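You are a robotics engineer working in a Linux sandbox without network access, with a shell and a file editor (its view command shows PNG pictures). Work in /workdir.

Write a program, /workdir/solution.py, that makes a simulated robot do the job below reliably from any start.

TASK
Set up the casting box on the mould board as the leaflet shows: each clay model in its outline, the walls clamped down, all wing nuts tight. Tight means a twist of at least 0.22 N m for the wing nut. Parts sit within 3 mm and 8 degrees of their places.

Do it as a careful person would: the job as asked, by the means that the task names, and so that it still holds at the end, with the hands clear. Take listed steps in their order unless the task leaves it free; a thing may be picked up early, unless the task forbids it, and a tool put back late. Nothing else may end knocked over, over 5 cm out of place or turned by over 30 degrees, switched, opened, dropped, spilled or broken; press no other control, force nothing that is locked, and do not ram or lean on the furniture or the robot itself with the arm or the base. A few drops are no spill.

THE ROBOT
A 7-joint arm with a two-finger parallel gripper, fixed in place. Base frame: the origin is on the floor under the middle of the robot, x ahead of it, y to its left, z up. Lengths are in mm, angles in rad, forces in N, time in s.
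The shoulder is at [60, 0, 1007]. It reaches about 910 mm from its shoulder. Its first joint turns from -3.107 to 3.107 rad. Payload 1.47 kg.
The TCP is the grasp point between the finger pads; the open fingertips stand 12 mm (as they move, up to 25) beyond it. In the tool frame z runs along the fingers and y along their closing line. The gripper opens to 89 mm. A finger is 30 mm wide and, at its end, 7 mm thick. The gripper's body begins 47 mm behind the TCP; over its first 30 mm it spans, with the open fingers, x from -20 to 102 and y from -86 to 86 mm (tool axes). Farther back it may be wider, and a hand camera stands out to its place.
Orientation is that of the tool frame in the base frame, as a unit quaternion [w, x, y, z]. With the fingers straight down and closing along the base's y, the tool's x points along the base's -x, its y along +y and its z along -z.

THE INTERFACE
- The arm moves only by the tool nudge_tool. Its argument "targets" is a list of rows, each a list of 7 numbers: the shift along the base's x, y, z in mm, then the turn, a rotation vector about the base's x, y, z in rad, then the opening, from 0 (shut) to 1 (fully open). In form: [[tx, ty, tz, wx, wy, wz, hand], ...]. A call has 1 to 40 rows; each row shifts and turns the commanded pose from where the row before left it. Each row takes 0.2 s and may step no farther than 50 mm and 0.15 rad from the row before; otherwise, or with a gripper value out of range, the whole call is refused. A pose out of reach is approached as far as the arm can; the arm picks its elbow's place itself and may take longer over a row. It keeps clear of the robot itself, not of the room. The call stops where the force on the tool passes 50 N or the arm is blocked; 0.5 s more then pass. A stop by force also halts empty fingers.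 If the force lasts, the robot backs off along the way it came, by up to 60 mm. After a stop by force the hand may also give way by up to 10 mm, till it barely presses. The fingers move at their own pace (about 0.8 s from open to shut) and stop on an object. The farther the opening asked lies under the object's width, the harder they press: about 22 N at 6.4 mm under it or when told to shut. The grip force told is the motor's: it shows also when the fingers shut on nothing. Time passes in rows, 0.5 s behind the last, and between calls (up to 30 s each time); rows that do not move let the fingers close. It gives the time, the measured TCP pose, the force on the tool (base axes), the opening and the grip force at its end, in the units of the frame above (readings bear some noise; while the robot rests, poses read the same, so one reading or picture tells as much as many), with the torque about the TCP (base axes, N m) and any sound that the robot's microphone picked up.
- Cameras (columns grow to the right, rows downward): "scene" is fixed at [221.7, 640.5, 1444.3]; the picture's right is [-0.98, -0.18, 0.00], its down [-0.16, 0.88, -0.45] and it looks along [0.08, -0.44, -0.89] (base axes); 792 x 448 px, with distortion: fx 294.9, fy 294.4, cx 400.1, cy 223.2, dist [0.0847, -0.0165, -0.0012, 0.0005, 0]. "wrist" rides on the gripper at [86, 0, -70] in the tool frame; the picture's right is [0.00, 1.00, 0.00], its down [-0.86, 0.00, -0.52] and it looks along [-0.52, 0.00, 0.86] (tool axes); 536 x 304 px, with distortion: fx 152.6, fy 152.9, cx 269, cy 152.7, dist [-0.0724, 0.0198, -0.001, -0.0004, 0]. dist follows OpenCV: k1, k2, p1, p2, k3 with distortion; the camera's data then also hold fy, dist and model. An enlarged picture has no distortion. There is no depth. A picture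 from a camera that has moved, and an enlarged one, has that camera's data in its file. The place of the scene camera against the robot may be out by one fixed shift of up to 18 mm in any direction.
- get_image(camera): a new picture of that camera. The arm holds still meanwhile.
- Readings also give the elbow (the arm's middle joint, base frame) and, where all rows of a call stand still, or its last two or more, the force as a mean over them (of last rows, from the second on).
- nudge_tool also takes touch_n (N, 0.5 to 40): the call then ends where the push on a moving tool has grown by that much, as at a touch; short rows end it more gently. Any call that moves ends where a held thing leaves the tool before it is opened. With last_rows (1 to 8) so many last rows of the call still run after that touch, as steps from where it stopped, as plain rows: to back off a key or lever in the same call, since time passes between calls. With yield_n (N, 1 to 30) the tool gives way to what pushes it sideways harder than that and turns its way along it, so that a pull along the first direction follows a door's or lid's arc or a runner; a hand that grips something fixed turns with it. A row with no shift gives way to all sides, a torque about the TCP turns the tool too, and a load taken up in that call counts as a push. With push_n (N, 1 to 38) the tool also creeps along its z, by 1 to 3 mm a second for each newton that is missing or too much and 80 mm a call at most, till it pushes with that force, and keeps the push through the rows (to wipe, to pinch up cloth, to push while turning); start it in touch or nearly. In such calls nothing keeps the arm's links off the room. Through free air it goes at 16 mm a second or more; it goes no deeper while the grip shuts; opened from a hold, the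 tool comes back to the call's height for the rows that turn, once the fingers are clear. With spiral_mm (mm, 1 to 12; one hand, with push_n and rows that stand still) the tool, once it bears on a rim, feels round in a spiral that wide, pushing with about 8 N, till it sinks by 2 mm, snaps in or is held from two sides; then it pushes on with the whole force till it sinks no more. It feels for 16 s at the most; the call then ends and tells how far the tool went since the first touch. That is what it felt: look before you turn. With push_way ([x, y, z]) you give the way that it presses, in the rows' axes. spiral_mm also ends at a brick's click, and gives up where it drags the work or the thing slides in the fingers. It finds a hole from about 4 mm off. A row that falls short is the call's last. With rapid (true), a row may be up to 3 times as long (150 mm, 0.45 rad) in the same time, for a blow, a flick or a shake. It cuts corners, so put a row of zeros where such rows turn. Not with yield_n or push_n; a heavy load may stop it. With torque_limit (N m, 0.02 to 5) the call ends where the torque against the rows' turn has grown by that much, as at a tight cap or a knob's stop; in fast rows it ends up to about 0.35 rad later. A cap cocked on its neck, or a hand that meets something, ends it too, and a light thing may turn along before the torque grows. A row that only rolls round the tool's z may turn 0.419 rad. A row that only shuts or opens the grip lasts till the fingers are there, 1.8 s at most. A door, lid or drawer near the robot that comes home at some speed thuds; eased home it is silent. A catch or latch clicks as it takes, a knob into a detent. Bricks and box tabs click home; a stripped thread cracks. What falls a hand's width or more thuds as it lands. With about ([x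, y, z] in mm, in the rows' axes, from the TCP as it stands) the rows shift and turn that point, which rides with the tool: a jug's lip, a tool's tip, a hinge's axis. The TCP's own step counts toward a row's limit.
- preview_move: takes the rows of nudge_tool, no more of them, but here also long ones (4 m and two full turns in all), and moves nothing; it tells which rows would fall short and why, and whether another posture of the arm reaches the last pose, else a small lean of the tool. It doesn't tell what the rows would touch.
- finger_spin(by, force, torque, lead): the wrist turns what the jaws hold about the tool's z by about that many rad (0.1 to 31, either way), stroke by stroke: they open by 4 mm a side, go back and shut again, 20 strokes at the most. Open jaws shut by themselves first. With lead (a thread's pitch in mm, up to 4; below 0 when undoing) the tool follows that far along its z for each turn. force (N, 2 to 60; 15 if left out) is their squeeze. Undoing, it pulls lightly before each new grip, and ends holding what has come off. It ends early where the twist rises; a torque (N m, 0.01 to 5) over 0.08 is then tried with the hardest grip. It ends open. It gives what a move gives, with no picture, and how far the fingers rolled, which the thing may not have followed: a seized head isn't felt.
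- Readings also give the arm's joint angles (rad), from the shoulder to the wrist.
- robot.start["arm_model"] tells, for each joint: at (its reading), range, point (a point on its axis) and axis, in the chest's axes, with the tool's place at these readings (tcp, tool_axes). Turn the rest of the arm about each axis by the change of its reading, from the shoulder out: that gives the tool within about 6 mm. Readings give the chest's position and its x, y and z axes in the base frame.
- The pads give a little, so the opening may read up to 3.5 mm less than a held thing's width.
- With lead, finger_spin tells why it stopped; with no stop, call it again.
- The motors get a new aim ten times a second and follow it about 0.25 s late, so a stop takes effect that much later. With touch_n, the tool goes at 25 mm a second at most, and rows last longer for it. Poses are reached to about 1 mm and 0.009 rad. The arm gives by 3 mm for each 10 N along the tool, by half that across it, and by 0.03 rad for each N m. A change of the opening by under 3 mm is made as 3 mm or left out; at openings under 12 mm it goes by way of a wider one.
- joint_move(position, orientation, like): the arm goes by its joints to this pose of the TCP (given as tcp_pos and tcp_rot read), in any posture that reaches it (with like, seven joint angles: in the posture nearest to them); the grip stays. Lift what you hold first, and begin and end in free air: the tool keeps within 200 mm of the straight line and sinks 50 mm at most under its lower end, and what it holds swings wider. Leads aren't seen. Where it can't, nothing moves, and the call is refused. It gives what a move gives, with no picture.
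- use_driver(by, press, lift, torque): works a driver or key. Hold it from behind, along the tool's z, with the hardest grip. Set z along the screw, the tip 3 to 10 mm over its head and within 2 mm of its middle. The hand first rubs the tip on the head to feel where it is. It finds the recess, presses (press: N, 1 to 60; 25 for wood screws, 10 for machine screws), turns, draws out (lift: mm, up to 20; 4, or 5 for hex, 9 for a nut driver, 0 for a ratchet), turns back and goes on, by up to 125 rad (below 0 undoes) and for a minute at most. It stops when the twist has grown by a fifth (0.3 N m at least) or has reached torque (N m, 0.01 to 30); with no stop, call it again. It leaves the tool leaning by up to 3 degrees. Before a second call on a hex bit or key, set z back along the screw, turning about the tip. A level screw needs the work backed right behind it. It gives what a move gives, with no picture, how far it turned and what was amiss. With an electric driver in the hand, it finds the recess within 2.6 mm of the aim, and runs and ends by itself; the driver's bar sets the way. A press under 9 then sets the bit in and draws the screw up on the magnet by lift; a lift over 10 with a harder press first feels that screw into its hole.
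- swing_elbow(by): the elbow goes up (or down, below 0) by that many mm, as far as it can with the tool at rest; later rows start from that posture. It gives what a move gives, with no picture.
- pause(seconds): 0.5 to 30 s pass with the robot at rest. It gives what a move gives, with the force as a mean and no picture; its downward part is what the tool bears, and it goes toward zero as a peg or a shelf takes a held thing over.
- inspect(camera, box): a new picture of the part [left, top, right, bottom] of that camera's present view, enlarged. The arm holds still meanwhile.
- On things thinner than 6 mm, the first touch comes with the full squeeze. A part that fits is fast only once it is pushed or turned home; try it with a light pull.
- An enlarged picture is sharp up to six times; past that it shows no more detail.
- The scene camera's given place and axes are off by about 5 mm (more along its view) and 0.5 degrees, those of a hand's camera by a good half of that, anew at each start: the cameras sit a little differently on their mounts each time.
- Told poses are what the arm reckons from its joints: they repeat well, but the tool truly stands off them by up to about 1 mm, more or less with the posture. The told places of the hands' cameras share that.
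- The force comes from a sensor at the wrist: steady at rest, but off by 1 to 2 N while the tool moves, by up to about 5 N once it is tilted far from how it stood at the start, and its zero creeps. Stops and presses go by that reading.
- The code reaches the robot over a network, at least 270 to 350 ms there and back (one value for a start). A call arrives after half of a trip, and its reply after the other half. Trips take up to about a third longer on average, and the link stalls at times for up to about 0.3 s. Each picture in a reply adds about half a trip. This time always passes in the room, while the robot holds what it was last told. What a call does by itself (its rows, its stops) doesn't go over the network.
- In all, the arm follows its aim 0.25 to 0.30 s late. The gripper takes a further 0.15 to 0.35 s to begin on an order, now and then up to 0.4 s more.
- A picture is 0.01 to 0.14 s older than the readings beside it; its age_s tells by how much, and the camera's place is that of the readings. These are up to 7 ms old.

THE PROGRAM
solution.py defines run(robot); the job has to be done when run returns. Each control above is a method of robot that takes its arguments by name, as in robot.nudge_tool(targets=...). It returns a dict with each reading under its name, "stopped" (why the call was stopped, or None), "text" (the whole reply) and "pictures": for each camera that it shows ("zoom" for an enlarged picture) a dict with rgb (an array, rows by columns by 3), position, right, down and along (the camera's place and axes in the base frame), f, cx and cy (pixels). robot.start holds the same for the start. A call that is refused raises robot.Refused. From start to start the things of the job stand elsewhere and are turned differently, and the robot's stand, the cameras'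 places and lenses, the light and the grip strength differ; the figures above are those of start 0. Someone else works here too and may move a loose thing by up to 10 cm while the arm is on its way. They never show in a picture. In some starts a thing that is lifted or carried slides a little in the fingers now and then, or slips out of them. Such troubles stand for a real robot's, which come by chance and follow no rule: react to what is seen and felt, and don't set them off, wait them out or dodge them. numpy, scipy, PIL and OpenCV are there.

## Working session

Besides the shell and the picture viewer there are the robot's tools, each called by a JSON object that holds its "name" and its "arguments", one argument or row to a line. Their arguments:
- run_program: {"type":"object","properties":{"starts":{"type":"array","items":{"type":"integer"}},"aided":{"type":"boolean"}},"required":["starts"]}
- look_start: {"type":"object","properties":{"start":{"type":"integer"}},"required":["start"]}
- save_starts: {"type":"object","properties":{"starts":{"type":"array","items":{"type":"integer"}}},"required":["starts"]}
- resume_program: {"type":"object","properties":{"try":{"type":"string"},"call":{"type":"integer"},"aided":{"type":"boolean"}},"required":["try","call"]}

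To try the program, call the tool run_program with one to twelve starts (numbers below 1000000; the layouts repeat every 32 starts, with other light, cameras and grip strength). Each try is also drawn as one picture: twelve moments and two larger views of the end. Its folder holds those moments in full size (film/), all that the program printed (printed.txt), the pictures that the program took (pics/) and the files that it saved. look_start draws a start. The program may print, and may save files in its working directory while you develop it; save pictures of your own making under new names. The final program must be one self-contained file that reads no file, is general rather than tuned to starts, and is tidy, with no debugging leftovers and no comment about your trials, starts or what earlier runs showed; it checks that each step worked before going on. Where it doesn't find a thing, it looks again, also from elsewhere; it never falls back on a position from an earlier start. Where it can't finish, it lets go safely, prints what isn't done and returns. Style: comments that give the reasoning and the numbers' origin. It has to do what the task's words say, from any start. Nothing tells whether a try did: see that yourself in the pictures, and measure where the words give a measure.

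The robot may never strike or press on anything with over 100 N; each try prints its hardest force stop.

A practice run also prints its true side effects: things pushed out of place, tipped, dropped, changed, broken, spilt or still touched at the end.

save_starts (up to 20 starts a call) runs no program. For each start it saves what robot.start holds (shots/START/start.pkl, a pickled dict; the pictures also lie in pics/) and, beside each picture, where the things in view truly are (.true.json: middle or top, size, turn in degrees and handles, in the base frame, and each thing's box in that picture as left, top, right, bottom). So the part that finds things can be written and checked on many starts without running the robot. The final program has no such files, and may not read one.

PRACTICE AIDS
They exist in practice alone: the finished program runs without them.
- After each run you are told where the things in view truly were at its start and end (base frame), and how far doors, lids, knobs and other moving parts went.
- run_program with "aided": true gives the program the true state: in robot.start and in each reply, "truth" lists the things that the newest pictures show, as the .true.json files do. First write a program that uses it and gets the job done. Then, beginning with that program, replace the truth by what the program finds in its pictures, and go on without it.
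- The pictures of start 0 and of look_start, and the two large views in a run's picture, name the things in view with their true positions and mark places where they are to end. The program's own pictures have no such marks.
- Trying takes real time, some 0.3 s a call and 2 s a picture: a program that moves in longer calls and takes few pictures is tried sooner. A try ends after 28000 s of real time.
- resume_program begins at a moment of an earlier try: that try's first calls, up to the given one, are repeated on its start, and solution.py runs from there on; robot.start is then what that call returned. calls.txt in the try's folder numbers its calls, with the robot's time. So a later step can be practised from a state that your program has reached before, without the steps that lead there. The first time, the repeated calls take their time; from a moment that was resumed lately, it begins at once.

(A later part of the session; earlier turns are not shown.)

```bash
cd /workdir && cat dev/p6.py dev/p7.py
```

```text
# ---------------------------------------------------------------------------
# Looking and moving among the things.
# ---------------------------------------------------------------------------
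# The camera's line to what it is aimed at, in the tool frame: nearly along the fingers and well clear of them.
SIGHT = np.array([-0.17, 0, 1])
WRIST_LIMIT = 2.75    # the joint ends at 3.05 and drifts by up to 0.3 against this angle


class Worker:
    def __init__(self, robot):
        self.arm = Arm(robot)
        self.pictures = robot.start["pictures"]
        self.mount = inv(self.arm.T) @ told_camera(self.pictures["wrist"])
        self.correction = np.eye(4)
        self.ceiling = self.pictures["scene"]["position"][2] - 60    # the scene camera hangs over the table
        self.bench = None
        self.held = self.hold = self.width = None    # the thing in the jaws, its pose there, its width

    def hand_points(self, T, gap):
        wrist = apply(flat(0, 0, 0, -self.arm.polar(T)[3]), WRIST_POINTS)
        return apply(T, np.vstack([body_points(round(gap)), wrist]))

    def moving_points(self, T):
        """Points all over the hand, with the tool at T, and over what it holds."""
        points = [self.hand_points(T, self.arm.gap), apply(T, finger_points(round(self.arm.gap))[::3])]
        return np.vstack(points + ([apply(T @ self.hold, self.held.shape.point)] if self.held else []))

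    def reaches(self, T):
        """Whether the arm gets to T with its wrist bent (a straight wrist may flip) and under the ceiling."""
        q = self.arm.posture(T)
        return (q is not None and q[5] > 0.3 and abs(self.arm.polar(T)[3]) < WRIST_LIMIT + 0.1
                and self.hand_points(T, 0)[:, 2].max() < self.ceiling)

    def routes(self, start, target):
        """Up, across and down: level with the higher end first, and drawn in toward the robot if need be."""
        def over(T, z):
            poses = (shifted(T, UP * rise) for rise in np.arange(z - T[2, 3], 0, -15))
            return next(filter(self.reaches, poses), T)

        ends = [self.arm.polar(T) for T in (start, target)]
        low, high = sorted(end[2] for end in ends)
        for z in [*np.arange(high, self.ceiling - 200, 15), *np.arange(high - 20, low, -20)]:
            first, last = over(start, z), over(target, z)
            for radius in (np.inf, 620, 500, 380):
                if radius == np.inf or radius < max(end[1] for end in ends):
                    middle = [self.arm.cartesian([end[0], min(end[1], radius), z, *end[3:]]) for end in ends]
                    corners = [start, first, *middle, last, target]
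                    yield [(a, b) for a, b in zip(corners, corners[1:]) if not np.allclose(a, b, atol=1e-3)]

    def travel(self, target):
        """Goes to target by a way that keeps 12 mm beside and 10 mm above everything."""
        arm, heights = self.arm, self.bench.heights(12, self.held)

        def lift(T):    # straight up from a free pose is free
            return any(np.allclose(T[:2], end[:2], atol=1e-3) and T[2, 3] > end[2, 3] - 0.1
                       for end in (arm.aim, target))

        for legs in self.routes(arm.aim, target):
            poses = [T for a, b in legs for T in arm.path(a, b, 14, 0.06) if not lift(T)]
            if all(heights.room(self.moving_points(T)) > 10 for T in poses) and all(map(self.reaches, poses[::4])):
                # The motors lag, so a row of rest keeps them from cutting a corner.
                arm.follow([T for a, b in legs for T in arm.path(a, b) + [b]], rest=1)
                return self.arrive(target)
        raise Failed("no free way for the hand")

    def move(self, target, step=20.0):
        self.arm.move(target, step)
        self.arrive(target)

    def rise(self, height):
        self.move(shifted(self.arm.aim, UP * height), 15 if self.held else 30)

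    def arrive(self, target):
        arm, stopped = self.arm, self.arm.stopped
        self.check_grip()
        distance, angle = arm.error(target)
        if stopped or distance > 5 or angle > 0.04:
            arm.aim = arm.T
            raise Failed(f"the arm didn't arrive: {stopped or 'it fell short'}")
        arm.settle()

    def lower(self, target, step, touch):
        """Goes straight down to target's height or until it touches; gives how far above that it ended."""
        arm, start = self.arm, self.arm.aim
        arm.move(shifted(start, UP * (target[2, 3] - start[2, 3])), step, touch_n=touch)
        if arm.stopped:    # a touch leaves the commanded pose on the line that it came down
            arm.aim = shifted(start, UP * (arm.T[2, 3] - start[2, 3]))
        self.check_grip()
        return arm.T[2, 3] - target[2, 3]

    def check_grip(self):
        if self.held:
            self.held.T = self.arm.T @ self.hold
            if self.arm.stopped and "force" not in self.arm.stopped:
                self.arm.set_gap(0)    # gives empty fingers the time to shut
            if self.arm.gap < self.width - 6:
                lost, self.held = self.held, None
                raise Failed(f"the {lost.kind} slipped out of the fingers")

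    def look(self, points):
        """An enlarged picture from the hand camera that holds these points."""
        arm, camera = self.arm, self.arm.T @ self.mount
        lens = Picture({**self.pictures["wrist"], **dict(zip(("right", "down", "along", "position"), camera[:3].T))},
                       self.correction)
        size = np.array(lens.rgb.shape[1::-1])
        pixels = lens.project(points).clip(0, size)
        half = size / 2 * np.clip(((np.ptp(pixels, axis=0) + 4) / size).max(), 1 / 6, 1)
        middle = np.clip((pixels.min(0) + pixels.max(0)) / 2, half, size - half)
        reply = arm.robot.inspect(camera="wrist", box=[round(v) for v in (*(middle - half), *(middle + half))])
        # The fingers are drawn 1 mm wide of their places, lest they hide the edges that they touch.
        return Picture(reply["pictures"]["zoom"], self.correction, [(finger_shape(round(arm.gap + 2)), arm.T)])

    def tool_pose(self, point, wrist, out=0.0, side=0.0):
        """The pose with the TCP at a point, leaning outward and sideways by these angles."""
        bearing, radius, z, *_ = self.arm.polar(flat(*point) @ FINGERS_DOWN)
        c, s = np.cos(bearing), np.sin(bearing)
        return self.arm.cartesian([bearing, radius, z, wrist, out * s + side * c, side * s - out * c])

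    def view_pose(self, point, height, wrist, out=0.0, side=0.0):
        """The tool pose from which the camera looks at a point from that height above it."""
        T = self.tool_pose(point, wrist, out, side)
        ray = T[:3, :3] @ SIGHT
        return shifted(T, ray * height / ray[2] - T[:3, :3] @ self.mount[:3, 3])

    def go_to_view(self, point, height, wrist=0.0, out=0.0):
        """Travels to the free view of a point that is most like the one asked for."""
        heights = self.bench.heights(14)
        options = itertools.product((1, 0.87, 1.25, 1.5), (wrist, 0, 1.2, -1.2, 2.3, -2.3), np.arange(0, 0.9, 0.12))
        for scale, turn, lean in sorted(options, key=lambda o: abs(o[0] - 1) + abs(o[1] - wrist) / 2 + abs(o[2] - out)):
            T = self.view_pose(point, height * scale, turn, lean)
            if heights.room(self.moving_points(T)) > 15 and self.reaches(T):
                self.travel(T)
                # Each move lets the elbow drift sideways a little, which eats up reach.
                if abs(self.arm.joints[2]) > 0.3 and heights.room(self.moving_points(T)) > 40:
                    self.arm.straighten(T)
                return
        raise Failed("no free place for the camera")


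# ---------------------------------------------------------------------------
# Knowing where things are.
# ---------------------------------------------------------------------------
RACK_FLOOR = 6.0    # the walls stand that far above the table
# The table is surveyed in tiles of 430 x 340 mm round the board; the second set lies across the first's seams.
TILE_HALF = (215, 170)
TILES = ([(0, 250), (-400, 250), (-400, -60), (0, -60), (400, -60), (400, 250)],
         [(500, 100), (250, -100), (250, 150), (200, 300), (-200, 300), (-250, 100), (-250, -100), (-520, 100)])
# Large things are identified first, so that parts of them aren't taken for small ones.
SURVEY_ORDER = (["leaflet"], ["tub"], ["long wall"], ["short wall"], ["bar"], list(MODELS), ["nut"], ["washer"])


class Finder(Worker):
    def find_board(self):
        """Finds the board, and from several views of it the hand camera's true place."""
        arm = self.arm
        arm.set_gap(FULL_GAP)
        # The arm may start above the ceiling, with its wrist at the end stop and its elbow to one side.
        height = min(arm.T[2, 3], self.ceiling - 295)
        self.rise(height - arm.T[2, 3])
        arm.straighten(self.tool_pose(arm.T[:3, 3], 0))
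        score, board = max((spot_board(Picture(data), arm.shoulder, 800) for data in self.pictures.values()),
                           key=lambda found: found[0])
        for bearing in (0.3, 1.0, -0.4, 1.7):
            if score > 0.6:
                self.bench = Bench(board, arm.shoulder)
                self.go_to_view(board[:3, 3], 260, out=0.12)
                guesses = [board @ flat(0, 0, z, yaw + half) for z in range(-24, 25, 12)
                           for yaw in np.radians(range(-4, 5, 2)) for half in (0, np.pi)]
                picture = self.look(box(OUTLINES.point, board, 36))
                fit = fit_outlines(picture, guesses, 36)
                if fit.support > 0.7:
                    return self.calibrate(picture, fit.T)
            # The arm may hide the board: look again, with both cameras, with the arm elsewhere.
            arm.move(arm.cartesian([bearing, 380, height, 0, 0, 0]))
            views = [Picture(arm.robot.get_image(camera=name)["pictures"][name]) for name in self.pictures]
            score, board = max((spot_board(view, arm.shoulder, 800) for view in views), key=lambda found: found[0])
        raise Failed("the mould board wasn't found")

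    def calibrate(self, picture, board):
        pictures, boards = [picture], [board]
        board = flat(*board[:3, 3], yaw_of(board))
        self.bench = Bench(board, self.arm.shoulder)
        sideways = unit(np.cross(UP, board[:3, 3] - self.arm.shoulder))
        # Turning the wrist shows the camera's offset, leaning its height, and going sideways its roll.
        for shift, wrist, out, side in ((0, 2.3, 0, 0), (0, 1.1, 0, 0.3), (140, 0, 0.1, 0), (0, 0, 0.4, 0),
                                        (-140, 0, 0.1, 0), (0, -1.1, 0, -0.3), (0, -2.3, 0, 0), (0, 0, -0.15, 0)):
            T = self.view_pose(board[:3, 3] + shift * sideways, 215, wrist, out, side)
            if self.reaches(T):
                self.travel(T)
                picture = self.look(box(OUTLINES.point, board, 12))
                fit = fit_outlines(picture, [shifted(board, UP * z) for z in (-5, 0, 5)], 15)
                if fit.support > 0.7:
                    pictures.append(picture)
                    boards.append(fit.T)
        self.correction, board, scatter = calibrate(pictures, boards)
        if len(pictures) < 4 or scatter > 0.8:
            raise Failed("the views of the board don't agree")
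        self.bench = Bench(board, self.arm.shoulder)

    def missing(self):
        wanted = {"leaflet": 1, "tub": 1, **{kind: len(places) for kind, places in KIT.items()}}
        kinds = [thing.kind for thing in self.bench.things]
        return [kind for kind, count in wanted.items() for _ in range(count - kinds.count(kind))]

    def levels(self, kind, everywhere):
        """The heights at which a kind of thing is looked for: where it starts, or wherever it may end up."""
        table, board = self.bench.table, self.bench.board[2, 3]
        start = table + RACK_FLOOR * ("wall" in kind)
        if not everywhere or kind not in KIT:
            return [start]
        return list(dict.fromkeys([start, table, board, board + MODEL_THICK, board + KIT[kind][0][2, 3]]))

    def identify(self, pictures, frame, half, kinds, keep, least, everywhere, without=None):
        """Things of these kinds that the pictures show beside the known ones, the clearest first."""
        bench, found = self.bench, []
        for level in self.levels(kinds[0], everywhere):
            search = Search(pictures, shifted(frame, UP * (level - frame[2, 3])), half, bench.screens(without))
            raised = level > bench.table + RACK_FLOOR
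            for kind in kinds:
                for merit, T in search.find(kind, keep, 0.05 if raised else 0.003):
                    thing = Thing(kind, T)
                    on_board = (np.abs(apply(inv(bench.board), thing.centre)[:2]) < BOARD_HALF).all()
                    if merit > least and on_board == raised:
                        found.append((merit, thing))
        return [thing for _, thing in sorted(found, key=lambda f: -f[0])]

    def survey(self, tiles, everywhere=False):
        """Looks the table over for whatever isn't on the bench's list."""
        bench, pictures = self.bench, []
        for x, y in tiles:
            tile = bench.board @ flat(x, y, -BOARD_THICK)
            self.go_to_view(tile[:3, 3], 300, out=0.36)
            pictures.append(self.look(apply(tile, np.c_[rect(-1, 1, -1, 1) * TILE_HALF, np.zeros(4)])))
        for group in SURVEY_ORDER:
            missing = [kind for kind in self.missing() if kind in group]
            if missing:
                keep = 4 + 2 * missing.count(missing[0])
                for thing in self.identify(pictures, bench.board @ flat(0, 130, 0), (660, 375), sorted(set(missing)),
                                           keep, 0.72, everywhere):
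                    if thing.kind in self.missing() and self.fits_in(thing):
                        bench.add(thing)
        walls = [thing for thing in bench.loose() if "wall" in thing.kind]
        if walls and not bench.rack:
            x, y, _ = np.mean([wall.centre for wall in walls], axis=0)
            bench.rack = [(RACK, flat(x, y, bench.table, yaw_of(walls[0].T)))]

    def fits_in(self, thing):
        """Whether a newly found thing has its place to itself."""
        x, y, _ = apply(inv(thing.T), self.bench.board[:3, 3])
        if thing.kind == "leaflet" and (-y < abs(x) or apply(inv(self.bench.board), thing.centre)[1] < 0):
            return False    # it stands behind the board and faces it; elsewhere a table's corner looks the same
        inner = apply(thing.T, thing.shape.middle + 0.8 * (thing.shape.point - thing.shape.middle))
        return not any(other.shape.holds(apply(inv(other.T), inner)).any() for other in self.bench.things)

    def locate(self, thing):
        """Brings a thing's pose up to date by a close look; if it has gone, by wider looks and from other sides."""
        bench = self.bench
        wrist = wrap(self.arm.polar(thing.T @ FINGERS_DOWN)[3] + np.pi / 2, np.pi) if thing.long else 0.0
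        close, reach = (210, 20) if thing.long else (150, 25)
        for height, turn, margin in ((close, wrist, reach), (260, 0, 130), (260, 1.5, 160), (260, -1.5, 160)):
            place = flat(*thing.centre[:2], bench.table)
            on_table = thing.foot < bench.table + RACK_FLOOR + 2
            self.go_to_view(thing.centre if on_table else place[:3, 3] + UP * BOARD_THICK, height, turn)
            picture = self.look(box(thing.shape.vertices, thing.T if on_table else shifted(thing.T, -UP * 30), margin))
            for everywhere in (False, True):
                found = self.identify([picture], place, [thing.shape.radius + margin] * 2, [thing.kind], 4,
                                      0.75 if thing.long else 0.9, everywhere, thing)
                if found:
                    moved = np.linalg.norm(found[0].centre - thing.centre)
                    thing.T = found[0].T
                    return margin == reach or moved < 3 or self.locate(thing)
        return False

    def find(self, kind, near):
        """A loose thing of this kind, freshly located."""
        bench = self.bench
        for tiles in (None, *TILES):
            if tiles:
                self.survey(tiles, everywhere=True)
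            for thing in sorted(bench.loose(kind),
                                key=lambda t: np.linalg.norm(t.centre - near) + 500 * len(t.bad_grasps)):
                if self.locate(thing):
                    return thing
                bench.things.remove(thing)
        raise Failed(f"no {kind} is to be found")
```

```bash
cd /workdir && cat dev/p8.py dev/p9.py dev/dbg.py mk.sh
```

```text
# ---------------------------------------------------------------------------
# Taking things and putting them in their places.
# ---------------------------------------------------------------------------
# How far above its place a part first meets what takes it (a model meets its pegs).
ENTRY = {"long wall": GROOVE_DEPTH, "short wall": WALL_HEIGHT, "bar": STUD_TOP - WALL_TOP,
         "washer": STUD_TOP - WALL_TOP - BAR_THICK, "nut": 10.5, **dict.fromkeys(MODELS, 11.0)}
# In how many turns about the vertical a part fits its place.
SYMMETRY = {"long wall": 2, "short wall": 2, "bar": 2, "washer": 8, "nut": 24, **dict.fromkeys(MODELS, 1)}
# A nut that is tipped up this far, to 25 degrees from upright, falls onto its foot: its balance point is at 40.
# Tipped farther, the wrist would touch the table.
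TIPPING = np.radians(65)


class Fitter(Finder):
    def choose(self, thing, grasps, goals=(), wrist=0.0):
        """The best free grasp, and the best of the goals for it, or None. wrist: its best angle at the goal."""
        whole = self.bench.heights(6)
        maps = [(self.bench.heights(margin, thing), cost) for margin, cost in ((7, 0), (4, 0.7), (2, 2))]

        def trouble(T, fingers, gap, wrist):
            fingers = apply(T, fingers)
            cost = next((cost for heights, cost in maps if heights.room(fingers) > 0.3), np.inf)
            if cost == np.inf or whole.room(self.hand_points(T, gap)) < 4:
                return np.inf
            in_reach = self.reaches(T) and self.reaches(shifted(T, UP * 50))
            return cost + 0.3 * abs(self.arm.polar(T)[3] - wrist) if in_reach else np.inf

        least, best = np.inf, None
        for grasp in sorted(grasps, key=lambda grasp: grasp.cost):
            cost = grasp.cost + trouble(grasp.T, grasp.fingers, grasp.gap, 0) if grasp.cost < least else np.inf
            for goal in (goals or [None]) if cost < least else []:
                total, gap = cost, round(grasp.width + 8)
                if goals:
                    fingers = np.vstack([finger_points(round(grasp.width)), finger_points(gap)])
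                    total += trouble(goal @ inv(grasp.hold), fingers, gap, wrist)
                if total < least:
                    least, best = total, (grasp, goal)
        return best

    def pick(self, thing, grasp):
        arm = self.arm
        thing.bad_grasps.append(yaw_of(grasp.T))    # until it has held
        arm.set_gap(grasp.gap)
        height = np.ptp(apply(thing.T, thing.shape.vertices)[:, 2])
        self.travel(shifted(grasp.T, UP * (height - tip_height(thing) + 12)))
        if self.lower(grasp.T, 3.5, 4) > 2.5:
            raise Failed(f"a finger met something on the way down to the {thing.kind}")
        arm.set_gap(0)
        if abs(arm.gap - grasp.width) > 4:
            raise Failed(f"the jaws shut to {arm.gap:.0f} mm, the {thing.kind} measures {grasp.width:.0f}")
        self.held, self.hold, self.width = thing, grasp.hold, arm.gap
        self.rise(30)
        thing.bad_grasps.pop()

    def release(self, play=4.0, rise=60.0):
        self.held = None
        self.arm.set_gap(self.arm.gap + 2 * play)
        self.rise(rise)

    def free_spot(self, poses_at):
        """The nearest tool pose with the held thing on a free part of the table.

        poses_at(point) gives the tool poses to try with the TCP over a point.
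        """
        arm, bench, thing = self.arm, self.bench, self.held
        # The wide margin leaves room for the fingers on any side afterwards.
        wide, near = bench.heights(32, thing), bench.heights(10, thing)
        spots = [arm.cartesian([bearing, radius, bench.table + 60, 0, 0, 0])[:3, 3]
                 for radius in range(380, 661, 20) for bearing in np.arange(-1.5, 2.4, 0.05)]
        for spot in sorted(spots, key=lambda spot: np.linalg.norm(spot - arm.T[:3, 3])):
            for T in poses_at(spot) if wide.room(spot[None]) > 59 and bench.on_table([spot], 10) else []:
                T = shifted(T, UP * (bench.table - apply(T @ self.hold, thing.shape.vertices)[:, 2].min()))
                if (wide.room(apply(T @ self.hold, thing.shape.point)) > -1 and near.room(self.hand_points(T, 60)) > 4
                        and bench.on_table(box(thing.shape.vertices, T @ self.hold, 0), 10)):
                    return T
        raise Failed(f"no free spot for the {thing.kind}")

    def set_aside(self):
        """Puts the held thing down where the upright hand reaches it easily."""
        arm, thing = self.arm, self.held

        def poses_at(spot):
            swing = arm.polar(flat(*spot) @ FINGERS_DOWN)[0] - arm.polar(arm.T)[0]
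            for turn in (0, 0.5, -0.5, 1, -1, 1.5, -1.5):
                T = flat(*spot, swing + turn) @ pose(turn=rotvec(arm.T))
                # A lying nut whose wings point at the robot can't be tipped up: the wrist doesn't turn so far.
                awkward = (T @ self.hold)[:3, 2] @ unit(arm.shoulder - spot) > 0.5 and not upright(thing)
                if not awkward and self.reaches(T):
                    yield T

        T = self.free_spot(poses_at)
        self.travel(shifted(T, UP * 20))
        self.lower(shifted(T, -UP * 8), 2, 3)
        self.release(7)

    def fetch(self, thing):
        """Moves a thing from where it can't be taken properly, leaning the hand as little as its reach needs."""
        for along, across in ((0, 0), (0.2, 0), (0.35, 0), (0.5, 0), (0, 0.14), (0.35, 0.14), (0.55, 0.14), (0.7, 0.2)):
            best = self.choose(thing, fetching_grasps(thing, along, across))
            if best:
                self.pick(thing, best[0])
                self.set_aside()
                return True
        return False

    def make_way(self, thing):
        """Gets a thing, or else a neighbour that hems it in, onto a free spot."""
        if self.fetch(thing):
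            return
        thing.bad_grasps.append(0.0)
        for other in sorted(self.bench.loose(), key=lambda t: np.linalg.norm(t.centre - thing.centre))[1:4]:
            if "wall" not in other.kind and self.locate(other) and self.fetch(other):
                return
        raise Failed(f"the {thing.kind} can't be taken where it lies")

    def stand_up(self, nut, grasp):
        """Tips a lying nut onto its foot: the hand leans over, in the arm's own plane, and lets it go on the table."""
        self.pick(nut, grasp)

        def poses_at(spot):
            T = self.tool_pose(spot, 0, TIPPING)
            return [T] if self.arm.posture(T) is not None and self.arm.radius(spot) > 510 else []

        tipped = self.free_spot(poses_at)
        above = self.tool_pose(tipped[:3, 3] + UP * 100, 0)
        self.travel(above)
        if abs(self.arm.joints[2]) > 0.1:
            self.arm.straighten(above)
        try:
            self.move(shifted(tipped, UP * 100))
            self.move(shifted(tipped, UP * 12))
            self.lower(shifted(tipped, -UP * 6), 1.5, 2.5)
            nut.T = flat(*nut.T[:2, 3], self.bench.table, yaw_of(nut.T))
            self.release(7.5, 0)
        finally:
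            self.arm.move(shifted(tipped, UP * 100), 20)
            self.arm.move(above)

    def measure_hold(self):
        """Finds how the held thing really sits in the jaws."""
        thing, tool = self.held, self.arm.T
        shape, axes, expected = thing.shape, tool[:3, :3], tool @ self.hold
        picture = self.look(box(shape.vertices, expected, 14))
        # The jaws square and centre a flat-sided thing; the rest is as the grasp left it.
        firm = (3, 0.3, 0.7, 0.004, 0.01, 0.003) if thing.long else (2.5, 1, 0.7, 0.02, 0.02, 0.1)
        fit = refine(shape, expected, [picture], firm, axes)
        # It may also have slid along the pads, or turned between them.
        pitches, yaws = (np.arange(-0.2, 0.21, 0.02), [0]) if thing.long else [np.arange(-0.3, 0.31, 0.1)] * 2
        pad = pose((0, 0, tip_length(self.width) - 6))
        poses = [tool @ pad @ pose(turn=(0, pitch, yaw)) @ inv(pad) @ self.hold for pitch in pitches for yaw in yaws]
        for guess in sweep(shape, poses, grid(axes[:, 0], axes[:, 2], 14, 8, 1), [picture], 0.7):
            slid = refine(shape, guess, [picture], np.multiply(firm, (1, 1, 4, 1, 4, 1)), axes)
            if slid.support > fit.support + 0.06:
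                fit = slid
        if fit.support < 0.45:
            raise Failed(f"the {thing.kind} doesn't sit in the jaws as it should")
        self.hold = inv(tool) @ fit.T
        return fit

    def seat(self, goal):
        """Lowers the held part into its place. It is in when the hand gets within 2 mm of the place's height."""
        arm, kind = self.arm, self.held.kind
        for _ in range(3):
            self.travel(shifted(goal @ inv(self.hold), UP * (ENTRY[kind] + 12)))
            self.measure_hold()
            home = goal @ inv(self.hold)
            self.move(shifted(home, UP * (ENTRY[kind] + 5)))
            for step, touch in ((2, 3), (1.5, 7)):
                if arm.T[2, 3] - home[2, 3] > 0.8:
                    self.lower(shifted(home, -UP * 4), step, touch)
            for _ in range(3):
                if arm.T[2, 3] - home[2, 3] > 2:    # it rests on a rim
                    arm.rows([np.zeros(6)] * 2, push_n=8, spiral_mm=3, push_way=[0, 0, -1])
                    self.check_grip()
            if arm.T[2, 3] - home[2, 3] <= 2:
                return
            self.rise(home[2, 3] + ENTRY[kind] + 12 - arm.T[2, 3])
        raise Failed(f"the {kind} doesn't go into its place")

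    def sits(self, thing):
        """Whether a part is seen at its pose, within 2.3 mm and 5 degrees, from here or from another side."""
        for wrist in (None, 0.8, -0.8):
            if wrist:
                self.go_to_view(thing.centre, 210 if thing.long else 150, wrist)
            picture = self.look(box(thing.shape.vertices, thing.T, 12))
            fit = refine(thing.shape, thing.T, [picture], (3, 3, 0.2, 0.003, 0.003, 0.1),
                         screens=self.bench.screens(thing))
            off = difference(fit.T, thing.T, np.eye(3))
            if fit.support > 0.5 and np.linalg.norm(off[:3]) < 2.3 and abs(off[5]) < 0.09:
                return True
        return False

    def clear_hand(self):
        """After any trouble: ends with the jaws empty and above the things."""
        self.arm.aim = self.arm.T
        if not self.held:
            self.arm.set_gap(self.arm.gap + 8)
        heights = self.bench.heights(2, self.held)
        self.rise(np.clip(25 - heights.room(self.moving_points(self.arm.T)), 0, 70))
        if self.held:
            self.set_aside()


# ---------------------------------------------------------------------------
# The wing nuts, and the job as a whole.
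# ---------------------------------------------------------------------------
THREAD_START = 7.7    # a nut slides down its stud until it is this far above its washer


class Job(Fitter):
    def grip_nut(self, nut, across_wings):
        """The tool pose that takes a nut on its stud, with the wrist wound back as far as it goes."""
        width, tips, turn = (NUT_SPAN, 5.0, np.pi / 2) if across_wings else (2 * NUT_HUB, 3.0, 0)
        poses = [nut.T @ flat(0, 0, tips + tip_length(width), turn + half) @ FINGERS_DOWN for half in (0, np.pi)]
        return min(poses, key=lambda T: (self.arm.polar(T)[3] + WRIST_LIMIT) % (2 * np.pi))

    def regrip(self, nut, across_wings):
        arm, T = self.arm, self.grip_nut(nut, across_wings)
        arm.set_gap(NUT_SPAN + 10)
        back = arm.polar(arm.aim)[3] - arm.polar(T)[3]
        arm.follow([T @ flat(0, 0, 0, back)], rest=0)
        arm.rows([np.r_[0, 0, 0, 0, 0, back / 8]] * 8 + [np.zeros(6)])
        arm.set_gap(0)
        self.hold = inv(T) @ nut.T

    def turn_nut(self, nut, angle, pace, **options):
        """Turns the gripped nut down its thread, stroke by stroke; says whether the twist stopped it."""
        arm = self.arm
        while angle > 0.01:
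            stroke = min(angle, WRIST_LIMIT - arm.polar(arm.aim)[3])
            if stroke < min(angle, 1.0):
                self.regrip(nut, arm.gap > 30)
                continue
            start, wrist = arm.aim @ self.hold, arm.polar(arm.T)[3]
            turns = np.linspace(0, stroke, int(stroke / pace) + 2)[1:]
            arm.follow([start @ flat(0, 0, -PITCH * a / 2 / np.pi, -a) @ inv(self.hold) for a in turns], 1, **options)
            stroke = arm.polar(arm.T)[3] - wrist if arm.stopped else stroke
            nut.T = nut.T @ flat(0, 0, -PITCH * stroke / 2 / np.pi, -stroke)
            if arm.stopped:
                return True
            angle -= stroke
        return False

    def screw_on(self, nut, seat):
        """Starts the nut that rests on its stud's thread, and runs it down to 1.2 mm above its washer."""
        arm, top = self.arm, self.arm.T[2, 3]
        for _ in range(4):
            # The arm gives by 2.5 mm under 5 N: so much it presses while turning, and then pulls.
            arm.move(shifted(arm.aim, -UP * 2.5))
            self.turn_nut(nut, 4.8, 0.14)
            low = arm.T[2, 3]
            arm.move(shifted(arm.aim, UP * 5.5))
            caught = arm.T[2, 3] - low < 1.5
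            arm.move(shifted(arm.aim, UP * (low - arm.aim[2, 3])))
            nut.T[2, 3] = seat[2, 3] + THREAD_START - (top - low)
            if caught:
                self.held = None
                self.regrip(nut, True)
                self.turn_nut(nut, (nut.T[2, 3] - seat[2, 3] - 1.2) / PITCH * 2 * np.pi, 0.4)
                return
        raise Failed("the nut doesn't take the thread")

    def install(self, kind, place):
        """Gets one part from wherever it is into its place."""
        goal, troubled = self.bench.board @ place, False
        entry = shifted(goal, UP * THREAD_START) if kind == "nut" else goal
        goals = [entry @ flat(0, 0, 0, 2 * np.pi * i / SYMMETRY[kind]) for i in range(SYMMETRY[kind])]
        for _ in range(12):
            try:
                if troubled:
                    self.clear_hand()
                troubled = False
                thing = self.find(kind, goal[:3, 3])
                lying = kind == "nut" and not upright(thing)
                best = (self.choose(thing, tipping_grasps(thing)) if lying else
                        self.choose(thing, placing_grasps(thing), goals, -WRIST_LIMIT * (kind == "nut")))
                if not best:
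                    self.make_way(thing)
                elif lying:
                    self.stand_up(thing, best[0])
                else:
                    self.pick(thing, best[0])
                    self.seat(best[1])
                    thing.T = best[1].copy()
                    if kind == "nut":
                        self.screw_on(thing, goal)
                    self.release(rise=100 if thing.long else 60)
                    if kind == "nut" or self.sits(thing):
                        thing.placed = True
                        return thing
                    raise Failed(f"the {kind} isn't seen in its place")
            except Failed as trouble:
                print(f"{trouble}; trying again")
                troubled = True
        raise Failed(f"a {kind} couldn't be put in its place")

    def run(self):
        self.find_board()
        for tiles in TILES:
            if self.missing():
                self.survey(tiles)
        for kind, places in KIT.items():
            for place in places:
                self.install(kind, place)


def run(robot):
    job = Job(robot)
    try:
        job.run()
    except Failed as trouble:
        print(f"Not done: {trouble}.")


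# ---- development trace ----
import pickle,time as _time,traceback
np.set_printoptions(precision=1,suppress=True,linewidth=220)
_S=dict(calls=0,t=0,shots=[],job=None,states={},depth=0)
class _Spy:
    def __init__(s,r): s.r=r;s.start=r.start;s.Refused=r.Refused
    def __getattr__(s,n):
        def f(**k):
            d=getattr(s.r,n)(**k);_S['calls']+=1;_S['t']=d.get('t',_S['t']);st=d.get('stopped')
            extra=[l for l in d['text'].split('\n') if any(w in l for w in('sound','heard','spiral','felt','short','reach','thud','crack','click'))]
            if n!='inspect' and (extra or (st and 'as much as was asked' not in st) or 'push_n' in k): _log('  !',n,{a:b for a,b in k.items() if a!='targets'} if n=='nudge_tool' else '',(st or '')[:160],[e[:200] for e in extra if e[:30]!=(st or '')[:30]],'gap',d.get('finger_gap'),'F',d.get('force'))
            return d
        return f
def _log(*a): print('%4d %4.0f'%(_S['calls'],_S['t']),*a)
def _d(A,B,axes=np.eye(3)): return difference(A,B,axes)*[1,1,1,57.3,57.3,57.3]
def _state(j): return dict(c=j.correction,B=j.bench.board,things=[(t.kind,t.T.copy(),t.placed) for t in j.bench.things],rack=[T for _,T in j.bench.rack],ground=j.bench.ground,mount=j.mount,ceiling=j.ceiling,aim=j.arm.aim,hand=j.arm.hand)
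def _wrap(name,after):
    f=getattr(Job,name)
    def g(s,*a,**k):
        pre=(s.hold,a[0].T.copy() if a and hasattr(a[0],'kind') else None);r=f(s,*a,**k);after(s,r,pre,*a,**k);return r
    setattr(Job,name,g)
_wrap('calibrate',lambda s,r,p,*a:_log('cal',s.correction[:3,3],np.degrees(rotvec(s.correction)).round(2).tolist(),s.bench.board[:3,3],'%.2f'%np.degrees(yaw_of(s.bench.board))))
_wrap('survey',lambda s,r,p,*a,**k:(_log('survey missing',s.missing()),_S['states'].setdefault('survey',_state(s))))
_wrap('locate',lambda s,r,p,t:_log('locate',t.kind,r,t.centre,'moved %.1f'%np.linalg.norm(t.T[:3,3]-p[1][:3,3]),'merit',_S.get('merit'),'r %.0f'%s.arm.radius(t.centre)))
_wrap('pick',lambda s,r,p,t,g:_log('pick',t.kind,'w %.1f gap %.1f play %.1f'%(g.width,s.arm.gap,(g.gap-g.width)/2),'polar',s.arm.polar(g.T)[3:].round(2).tolist(),'J3 %.2f'%s.arm.joints[2]))
_wrap('measure_hold',lambda s,r,p:_log(' hold',_d(s.hold,p[0]),'sup %.2f'%r.support))
_wrap('lower',lambda s,r,p,T,st,to:_log('  lower %.1f'%r,bool(s.arm.stopped),'err',_d(s.arm.T,s.arm.aim)[[0,1,5]].round(2).tolist()) if s.held else (_log('  lower(pick) %.1f'%r) if s.arm.stopped else None))
_wrap('seat',lambda s,r,p,g:_log(' seated',_d(s.arm.T@s.hold,g,g[:3,:3]),'F',s.arm.force))
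_wrap('sits',lambda s,r,p,t:_log(' sits',r,_S.get('fit')))
_wrap('set_aside',lambda s,r,p:_log(' aside',s.arm.T[:3,3]))
_wrap('stand_up',lambda s,r,p,n,g:_log(' stood',n.centre,s.arm.joints))
_wrap('turn_nut',lambda s,r,p,n,a,pace,**k:_log('  turn %.1f'%a,r,'z %.2f'%(n.T[2,3]-s.bench.board[2,3]-66),'tcp %.1f'%(s.arm.T[2,3]-s.bench.board[2,3]),'gap',s.arm.gap,'F',s.arm.force,'M %.2f'%s.arm.torque[2]))
def _inst(s,r,p,k,pl): _S['states'][_S['calls']]=_state(s);_log('== installed',k)
_wrap('install',_inst)
def _look(s,pic,p,pts): _S['shots'].append(dict(call=_S['calls'],rgb=pic.rgb,f=pic.f,centre=pic.centre,told=pic.told,T=s.arm.T,gap=s.arm.gap,hold=s.hold if s.held else None,kind=s.held and s.held.kind))
_wrap('look',_look)
_find=Search.find
def _f(s,*a,**k):
    r=_find(s,*a,**k);_S['merit']=[round(float(m),2) for m,_ in sorted(r,key=lambda x:-x[0])[:2]];return r
Search.find=_f
_refine=refine
def refine(sh,T,*a,**k):
    r=_refine(sh,T,*a,**k);_S['fit']='%s sup %.2f'%(_d(r.T,T),r.support);return r
_run=run
def run(robot):
    try: _run(_Spy(robot))
    finally:
        _log('end, cpu %.0f'%_time.process_time());pickle.dump(dict(shots=_S['shots'],states=_S['states']),open('trace.pkl','wb'))
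cd /workdir; cat dev/p[0-9].py ${1:+dev/$1.py} > solution.py; python3 -c "import solution"
```

{"name": "run_program", "arguments": {
  "starts": [0]
}}

```text
start 0: the program ran to its end; ended at 1064 s after 433 calls; force stops 0; side effects: none; picture: runs/017_start0/film.png
truly, at the start (base frame, mm): owl model middle [584.0, 12.0, 749.0], turned 142.0 degrees; bear model middle [745.0, -110.0, 749.0], turned -47.0 degrees; pig model middle [723.0, -30.0, 748.0], turned -159.0 degrees; paw model middle [540.0, 106.0, 748.0], turned 149.0 degrees; heart model middle [720.0, 152.0, 748.0], turned 90.0 degrees; leaf model middle [812.0, 155.0, 748.0], turned 11.0 degrees; long mould wall middle [217.0, 506.0, 772.0], turned -22.0 degrees; short mould wall middle [183.0, 421.0, 772.0], turned -22.0 degrees; clamp bar middle [394.0, 695.0, 746.0], turned -40.0 degrees; long mould wall middle [234.0, 549.0, 772.0], turned -22.0 degrees; short mould wall middle [200.0, 464.0, 772.0], turned -22.0 degrees; clamp bar middle [328.0, 671.0, 746.0], turned -42.0 degrees; thick washer middle [601.0, 162.0, 744.0], turned -74.0 degrees; thick washer middle [631.0, -85.0, 744.0], turned 66.0 degrees; thick washer middle [663.0, 25.0, 744.0], turned -113.0 degrees; thick washer middle [816.0, 2.0, 744.0], turned -112.0 degrees
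truly, at the end (base frame, mm): owl model middle [433.0, 376.0, 767.0], turned -45.0 degrees; bear model middle [476.0, 334.0, 767.0], turned -45.0 degrees; pig model middle [517.0, 291.0, 766.0], turned -45.0 degrees; paw model middle [389.0, 331.0, 766.0], turned -45.0 degrees; heart model middle [429.0, 288.0, 766.0], turned -46.0 degrees; leaf model middle [473.0, 247.0, 766.0], turned -45.0 degrees; long mould wall middle [504.0, 362.0, 778.0], turned 135.0 degrees; short mould wall middle [524.0, 241.0, 778.0], turned -135.0 degrees; clamp bar middle [382.0, 382.0, 810.0], turned 45.0 degrees; long mould wall middle [402.0, 261.0, 778.0], turned 135.0 degrees; short mould wall middle [382.0, 383.0, 778.0], turned -135.0 degrees; clamp bar middle [524.0, 241.0, 810.0], turned 45.0 degrees; thick washer middle [466.0, 466.0, 820.0], turned -111.0 degrees; thick washer middle [299.0, 299.0, 820.0], turned 147.0 degrees; thick washer middle [607.0, 324.0, 820.0], turned -75.0 degrees; thick washer middle [440.0, 158.0, 820.0], turned 12.0 degrees
nut True [640.8 218.5 748.1] moved 0.6 merit [1.08, 0.99] r 621
 330  812 pick nut w 41.4 gap 40.9 play 6.0 polar [1.5, 0.0, 0.0] J3 -0.13
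 332  818   lower 8.0 True err [0.01, -0.07, 0.02]
 334  821  aside [642.7 212.  825.4]
 336  826 locate nut True [643.2 213.6 748. ] moved 1.4 merit [1.07, 0.88] r 621
 341  839 pick nut w 41.4 gap 40.9 play 6.0 polar [1.48, 0.0, 0.0] J3 -0.13
 343  844   lower 8.7 True err [0.23, 0.17, 0.05]
 345  848  aside [642.3 211.9 825.3]
 347  852 locate nut True [643.4 212.8 748. ] moved 1.0 merit [1.08, 0.95] r 621
 352  866 pick nut w 41.4 gap 40.5 play 6.0 polar [1.48, 0.0, 0.0] J3 -0.13
 354  872   lower 8.2 True err [0.22, 0.01, 0.05]
 356  875  aside [642.4 212.2 824.8]
 358  879 locate nut True [643.6 212.5 748. ] moved 1.2 merit [1.09, 0.97] r 621
 363  893 pick nut w 41.4 gap 40.9 play 6.0 polar [1.47, 0.0, 0.0] J3 -0.14
 365  898   lower 8.4 True err [0.15, -0.14, -0.05]
 367  902  aside [642.9 212.3 824.6]
 369  906 locate nut True [643.  212.7 748. ] moved 0.8 merit [1.08, 0.97] r 621
 374  920 pick nut w 41.4 gap 40.9 play 6.0 polar [1.47, 0.0, 0.0] J3 -0.14
 376  926   lower 7.9 True err [-0.01, -0.04, -0.04]
 378  929  aside [642.4 212.  824.2]
 380  933 locate nut True [642.8 213.2 748. ] moved 0.9 merit [1.08, 0.87] r 621
 385  946 pick nut w 41.4 gap 40.9 play 6.0 polar [1.47, 0.0, 0.0] J3 -0.14
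 387  952   lower 8.6 True err [0.19, 0.24, 0.01]
 389  955  aside [642.5 212.5 825.7]
 391  960 locate nut True [643.3 213.5 748. ] moved 1.2 merit [1.09, 1.01] r 621
 396  973 pick nut w 41.4 gap 40.9 play 6.0 polar [1.45, 0.0, 0.0] J3 -0.13
 398  978   lower 8.6 True err [0.24, 0.11, 0.07]
 400  982  aside [643.  212.3 824.7]
 402  986 locate nut True [643.6 212.7 748. ] moved 1.0 merit [1.07, 0.94] r 621
 407 1000 pick nut w 41.4 gap 40.9 play 6.0 polar [1.45, 0.0, 0.0] J3 -0.14
 409 1006   lower 8.5 True err [-0.03, 0.17, -0.04]
 411 1009  aside [642.1 212.5 825. ]
 413 1014 locate nut True [642.8 213.  748. ] moved 0.6 merit [1.07, 0.92] r 621
 418 1028 pick nut w 41.4 gap 40.9 play 6.0 polar [1.46, 0.0, 0.0] J3 -0.14
 420 1033   lower 7.8 True err [0.12, -0.14, -0.03]
 422 1036  aside [642.4 212.  824.5]
 424 1041 locate nut True [642.8 213.4 748. ] moved 1.2 merit [1.08, 1.03] r 621
 429 1055 pick nut w 41.4 gap 40.9 play 6.0 polar [1.45, 0.0, 0.0] J3 -0.14
 431 1060   lower 7.6 True err [0.82, 0.09, 0.05]
 433 1064  aside [642.4 212.9 824.6]
Not done: a nut couldn't be put in its place.
 433 1064 end, cpu 69
```

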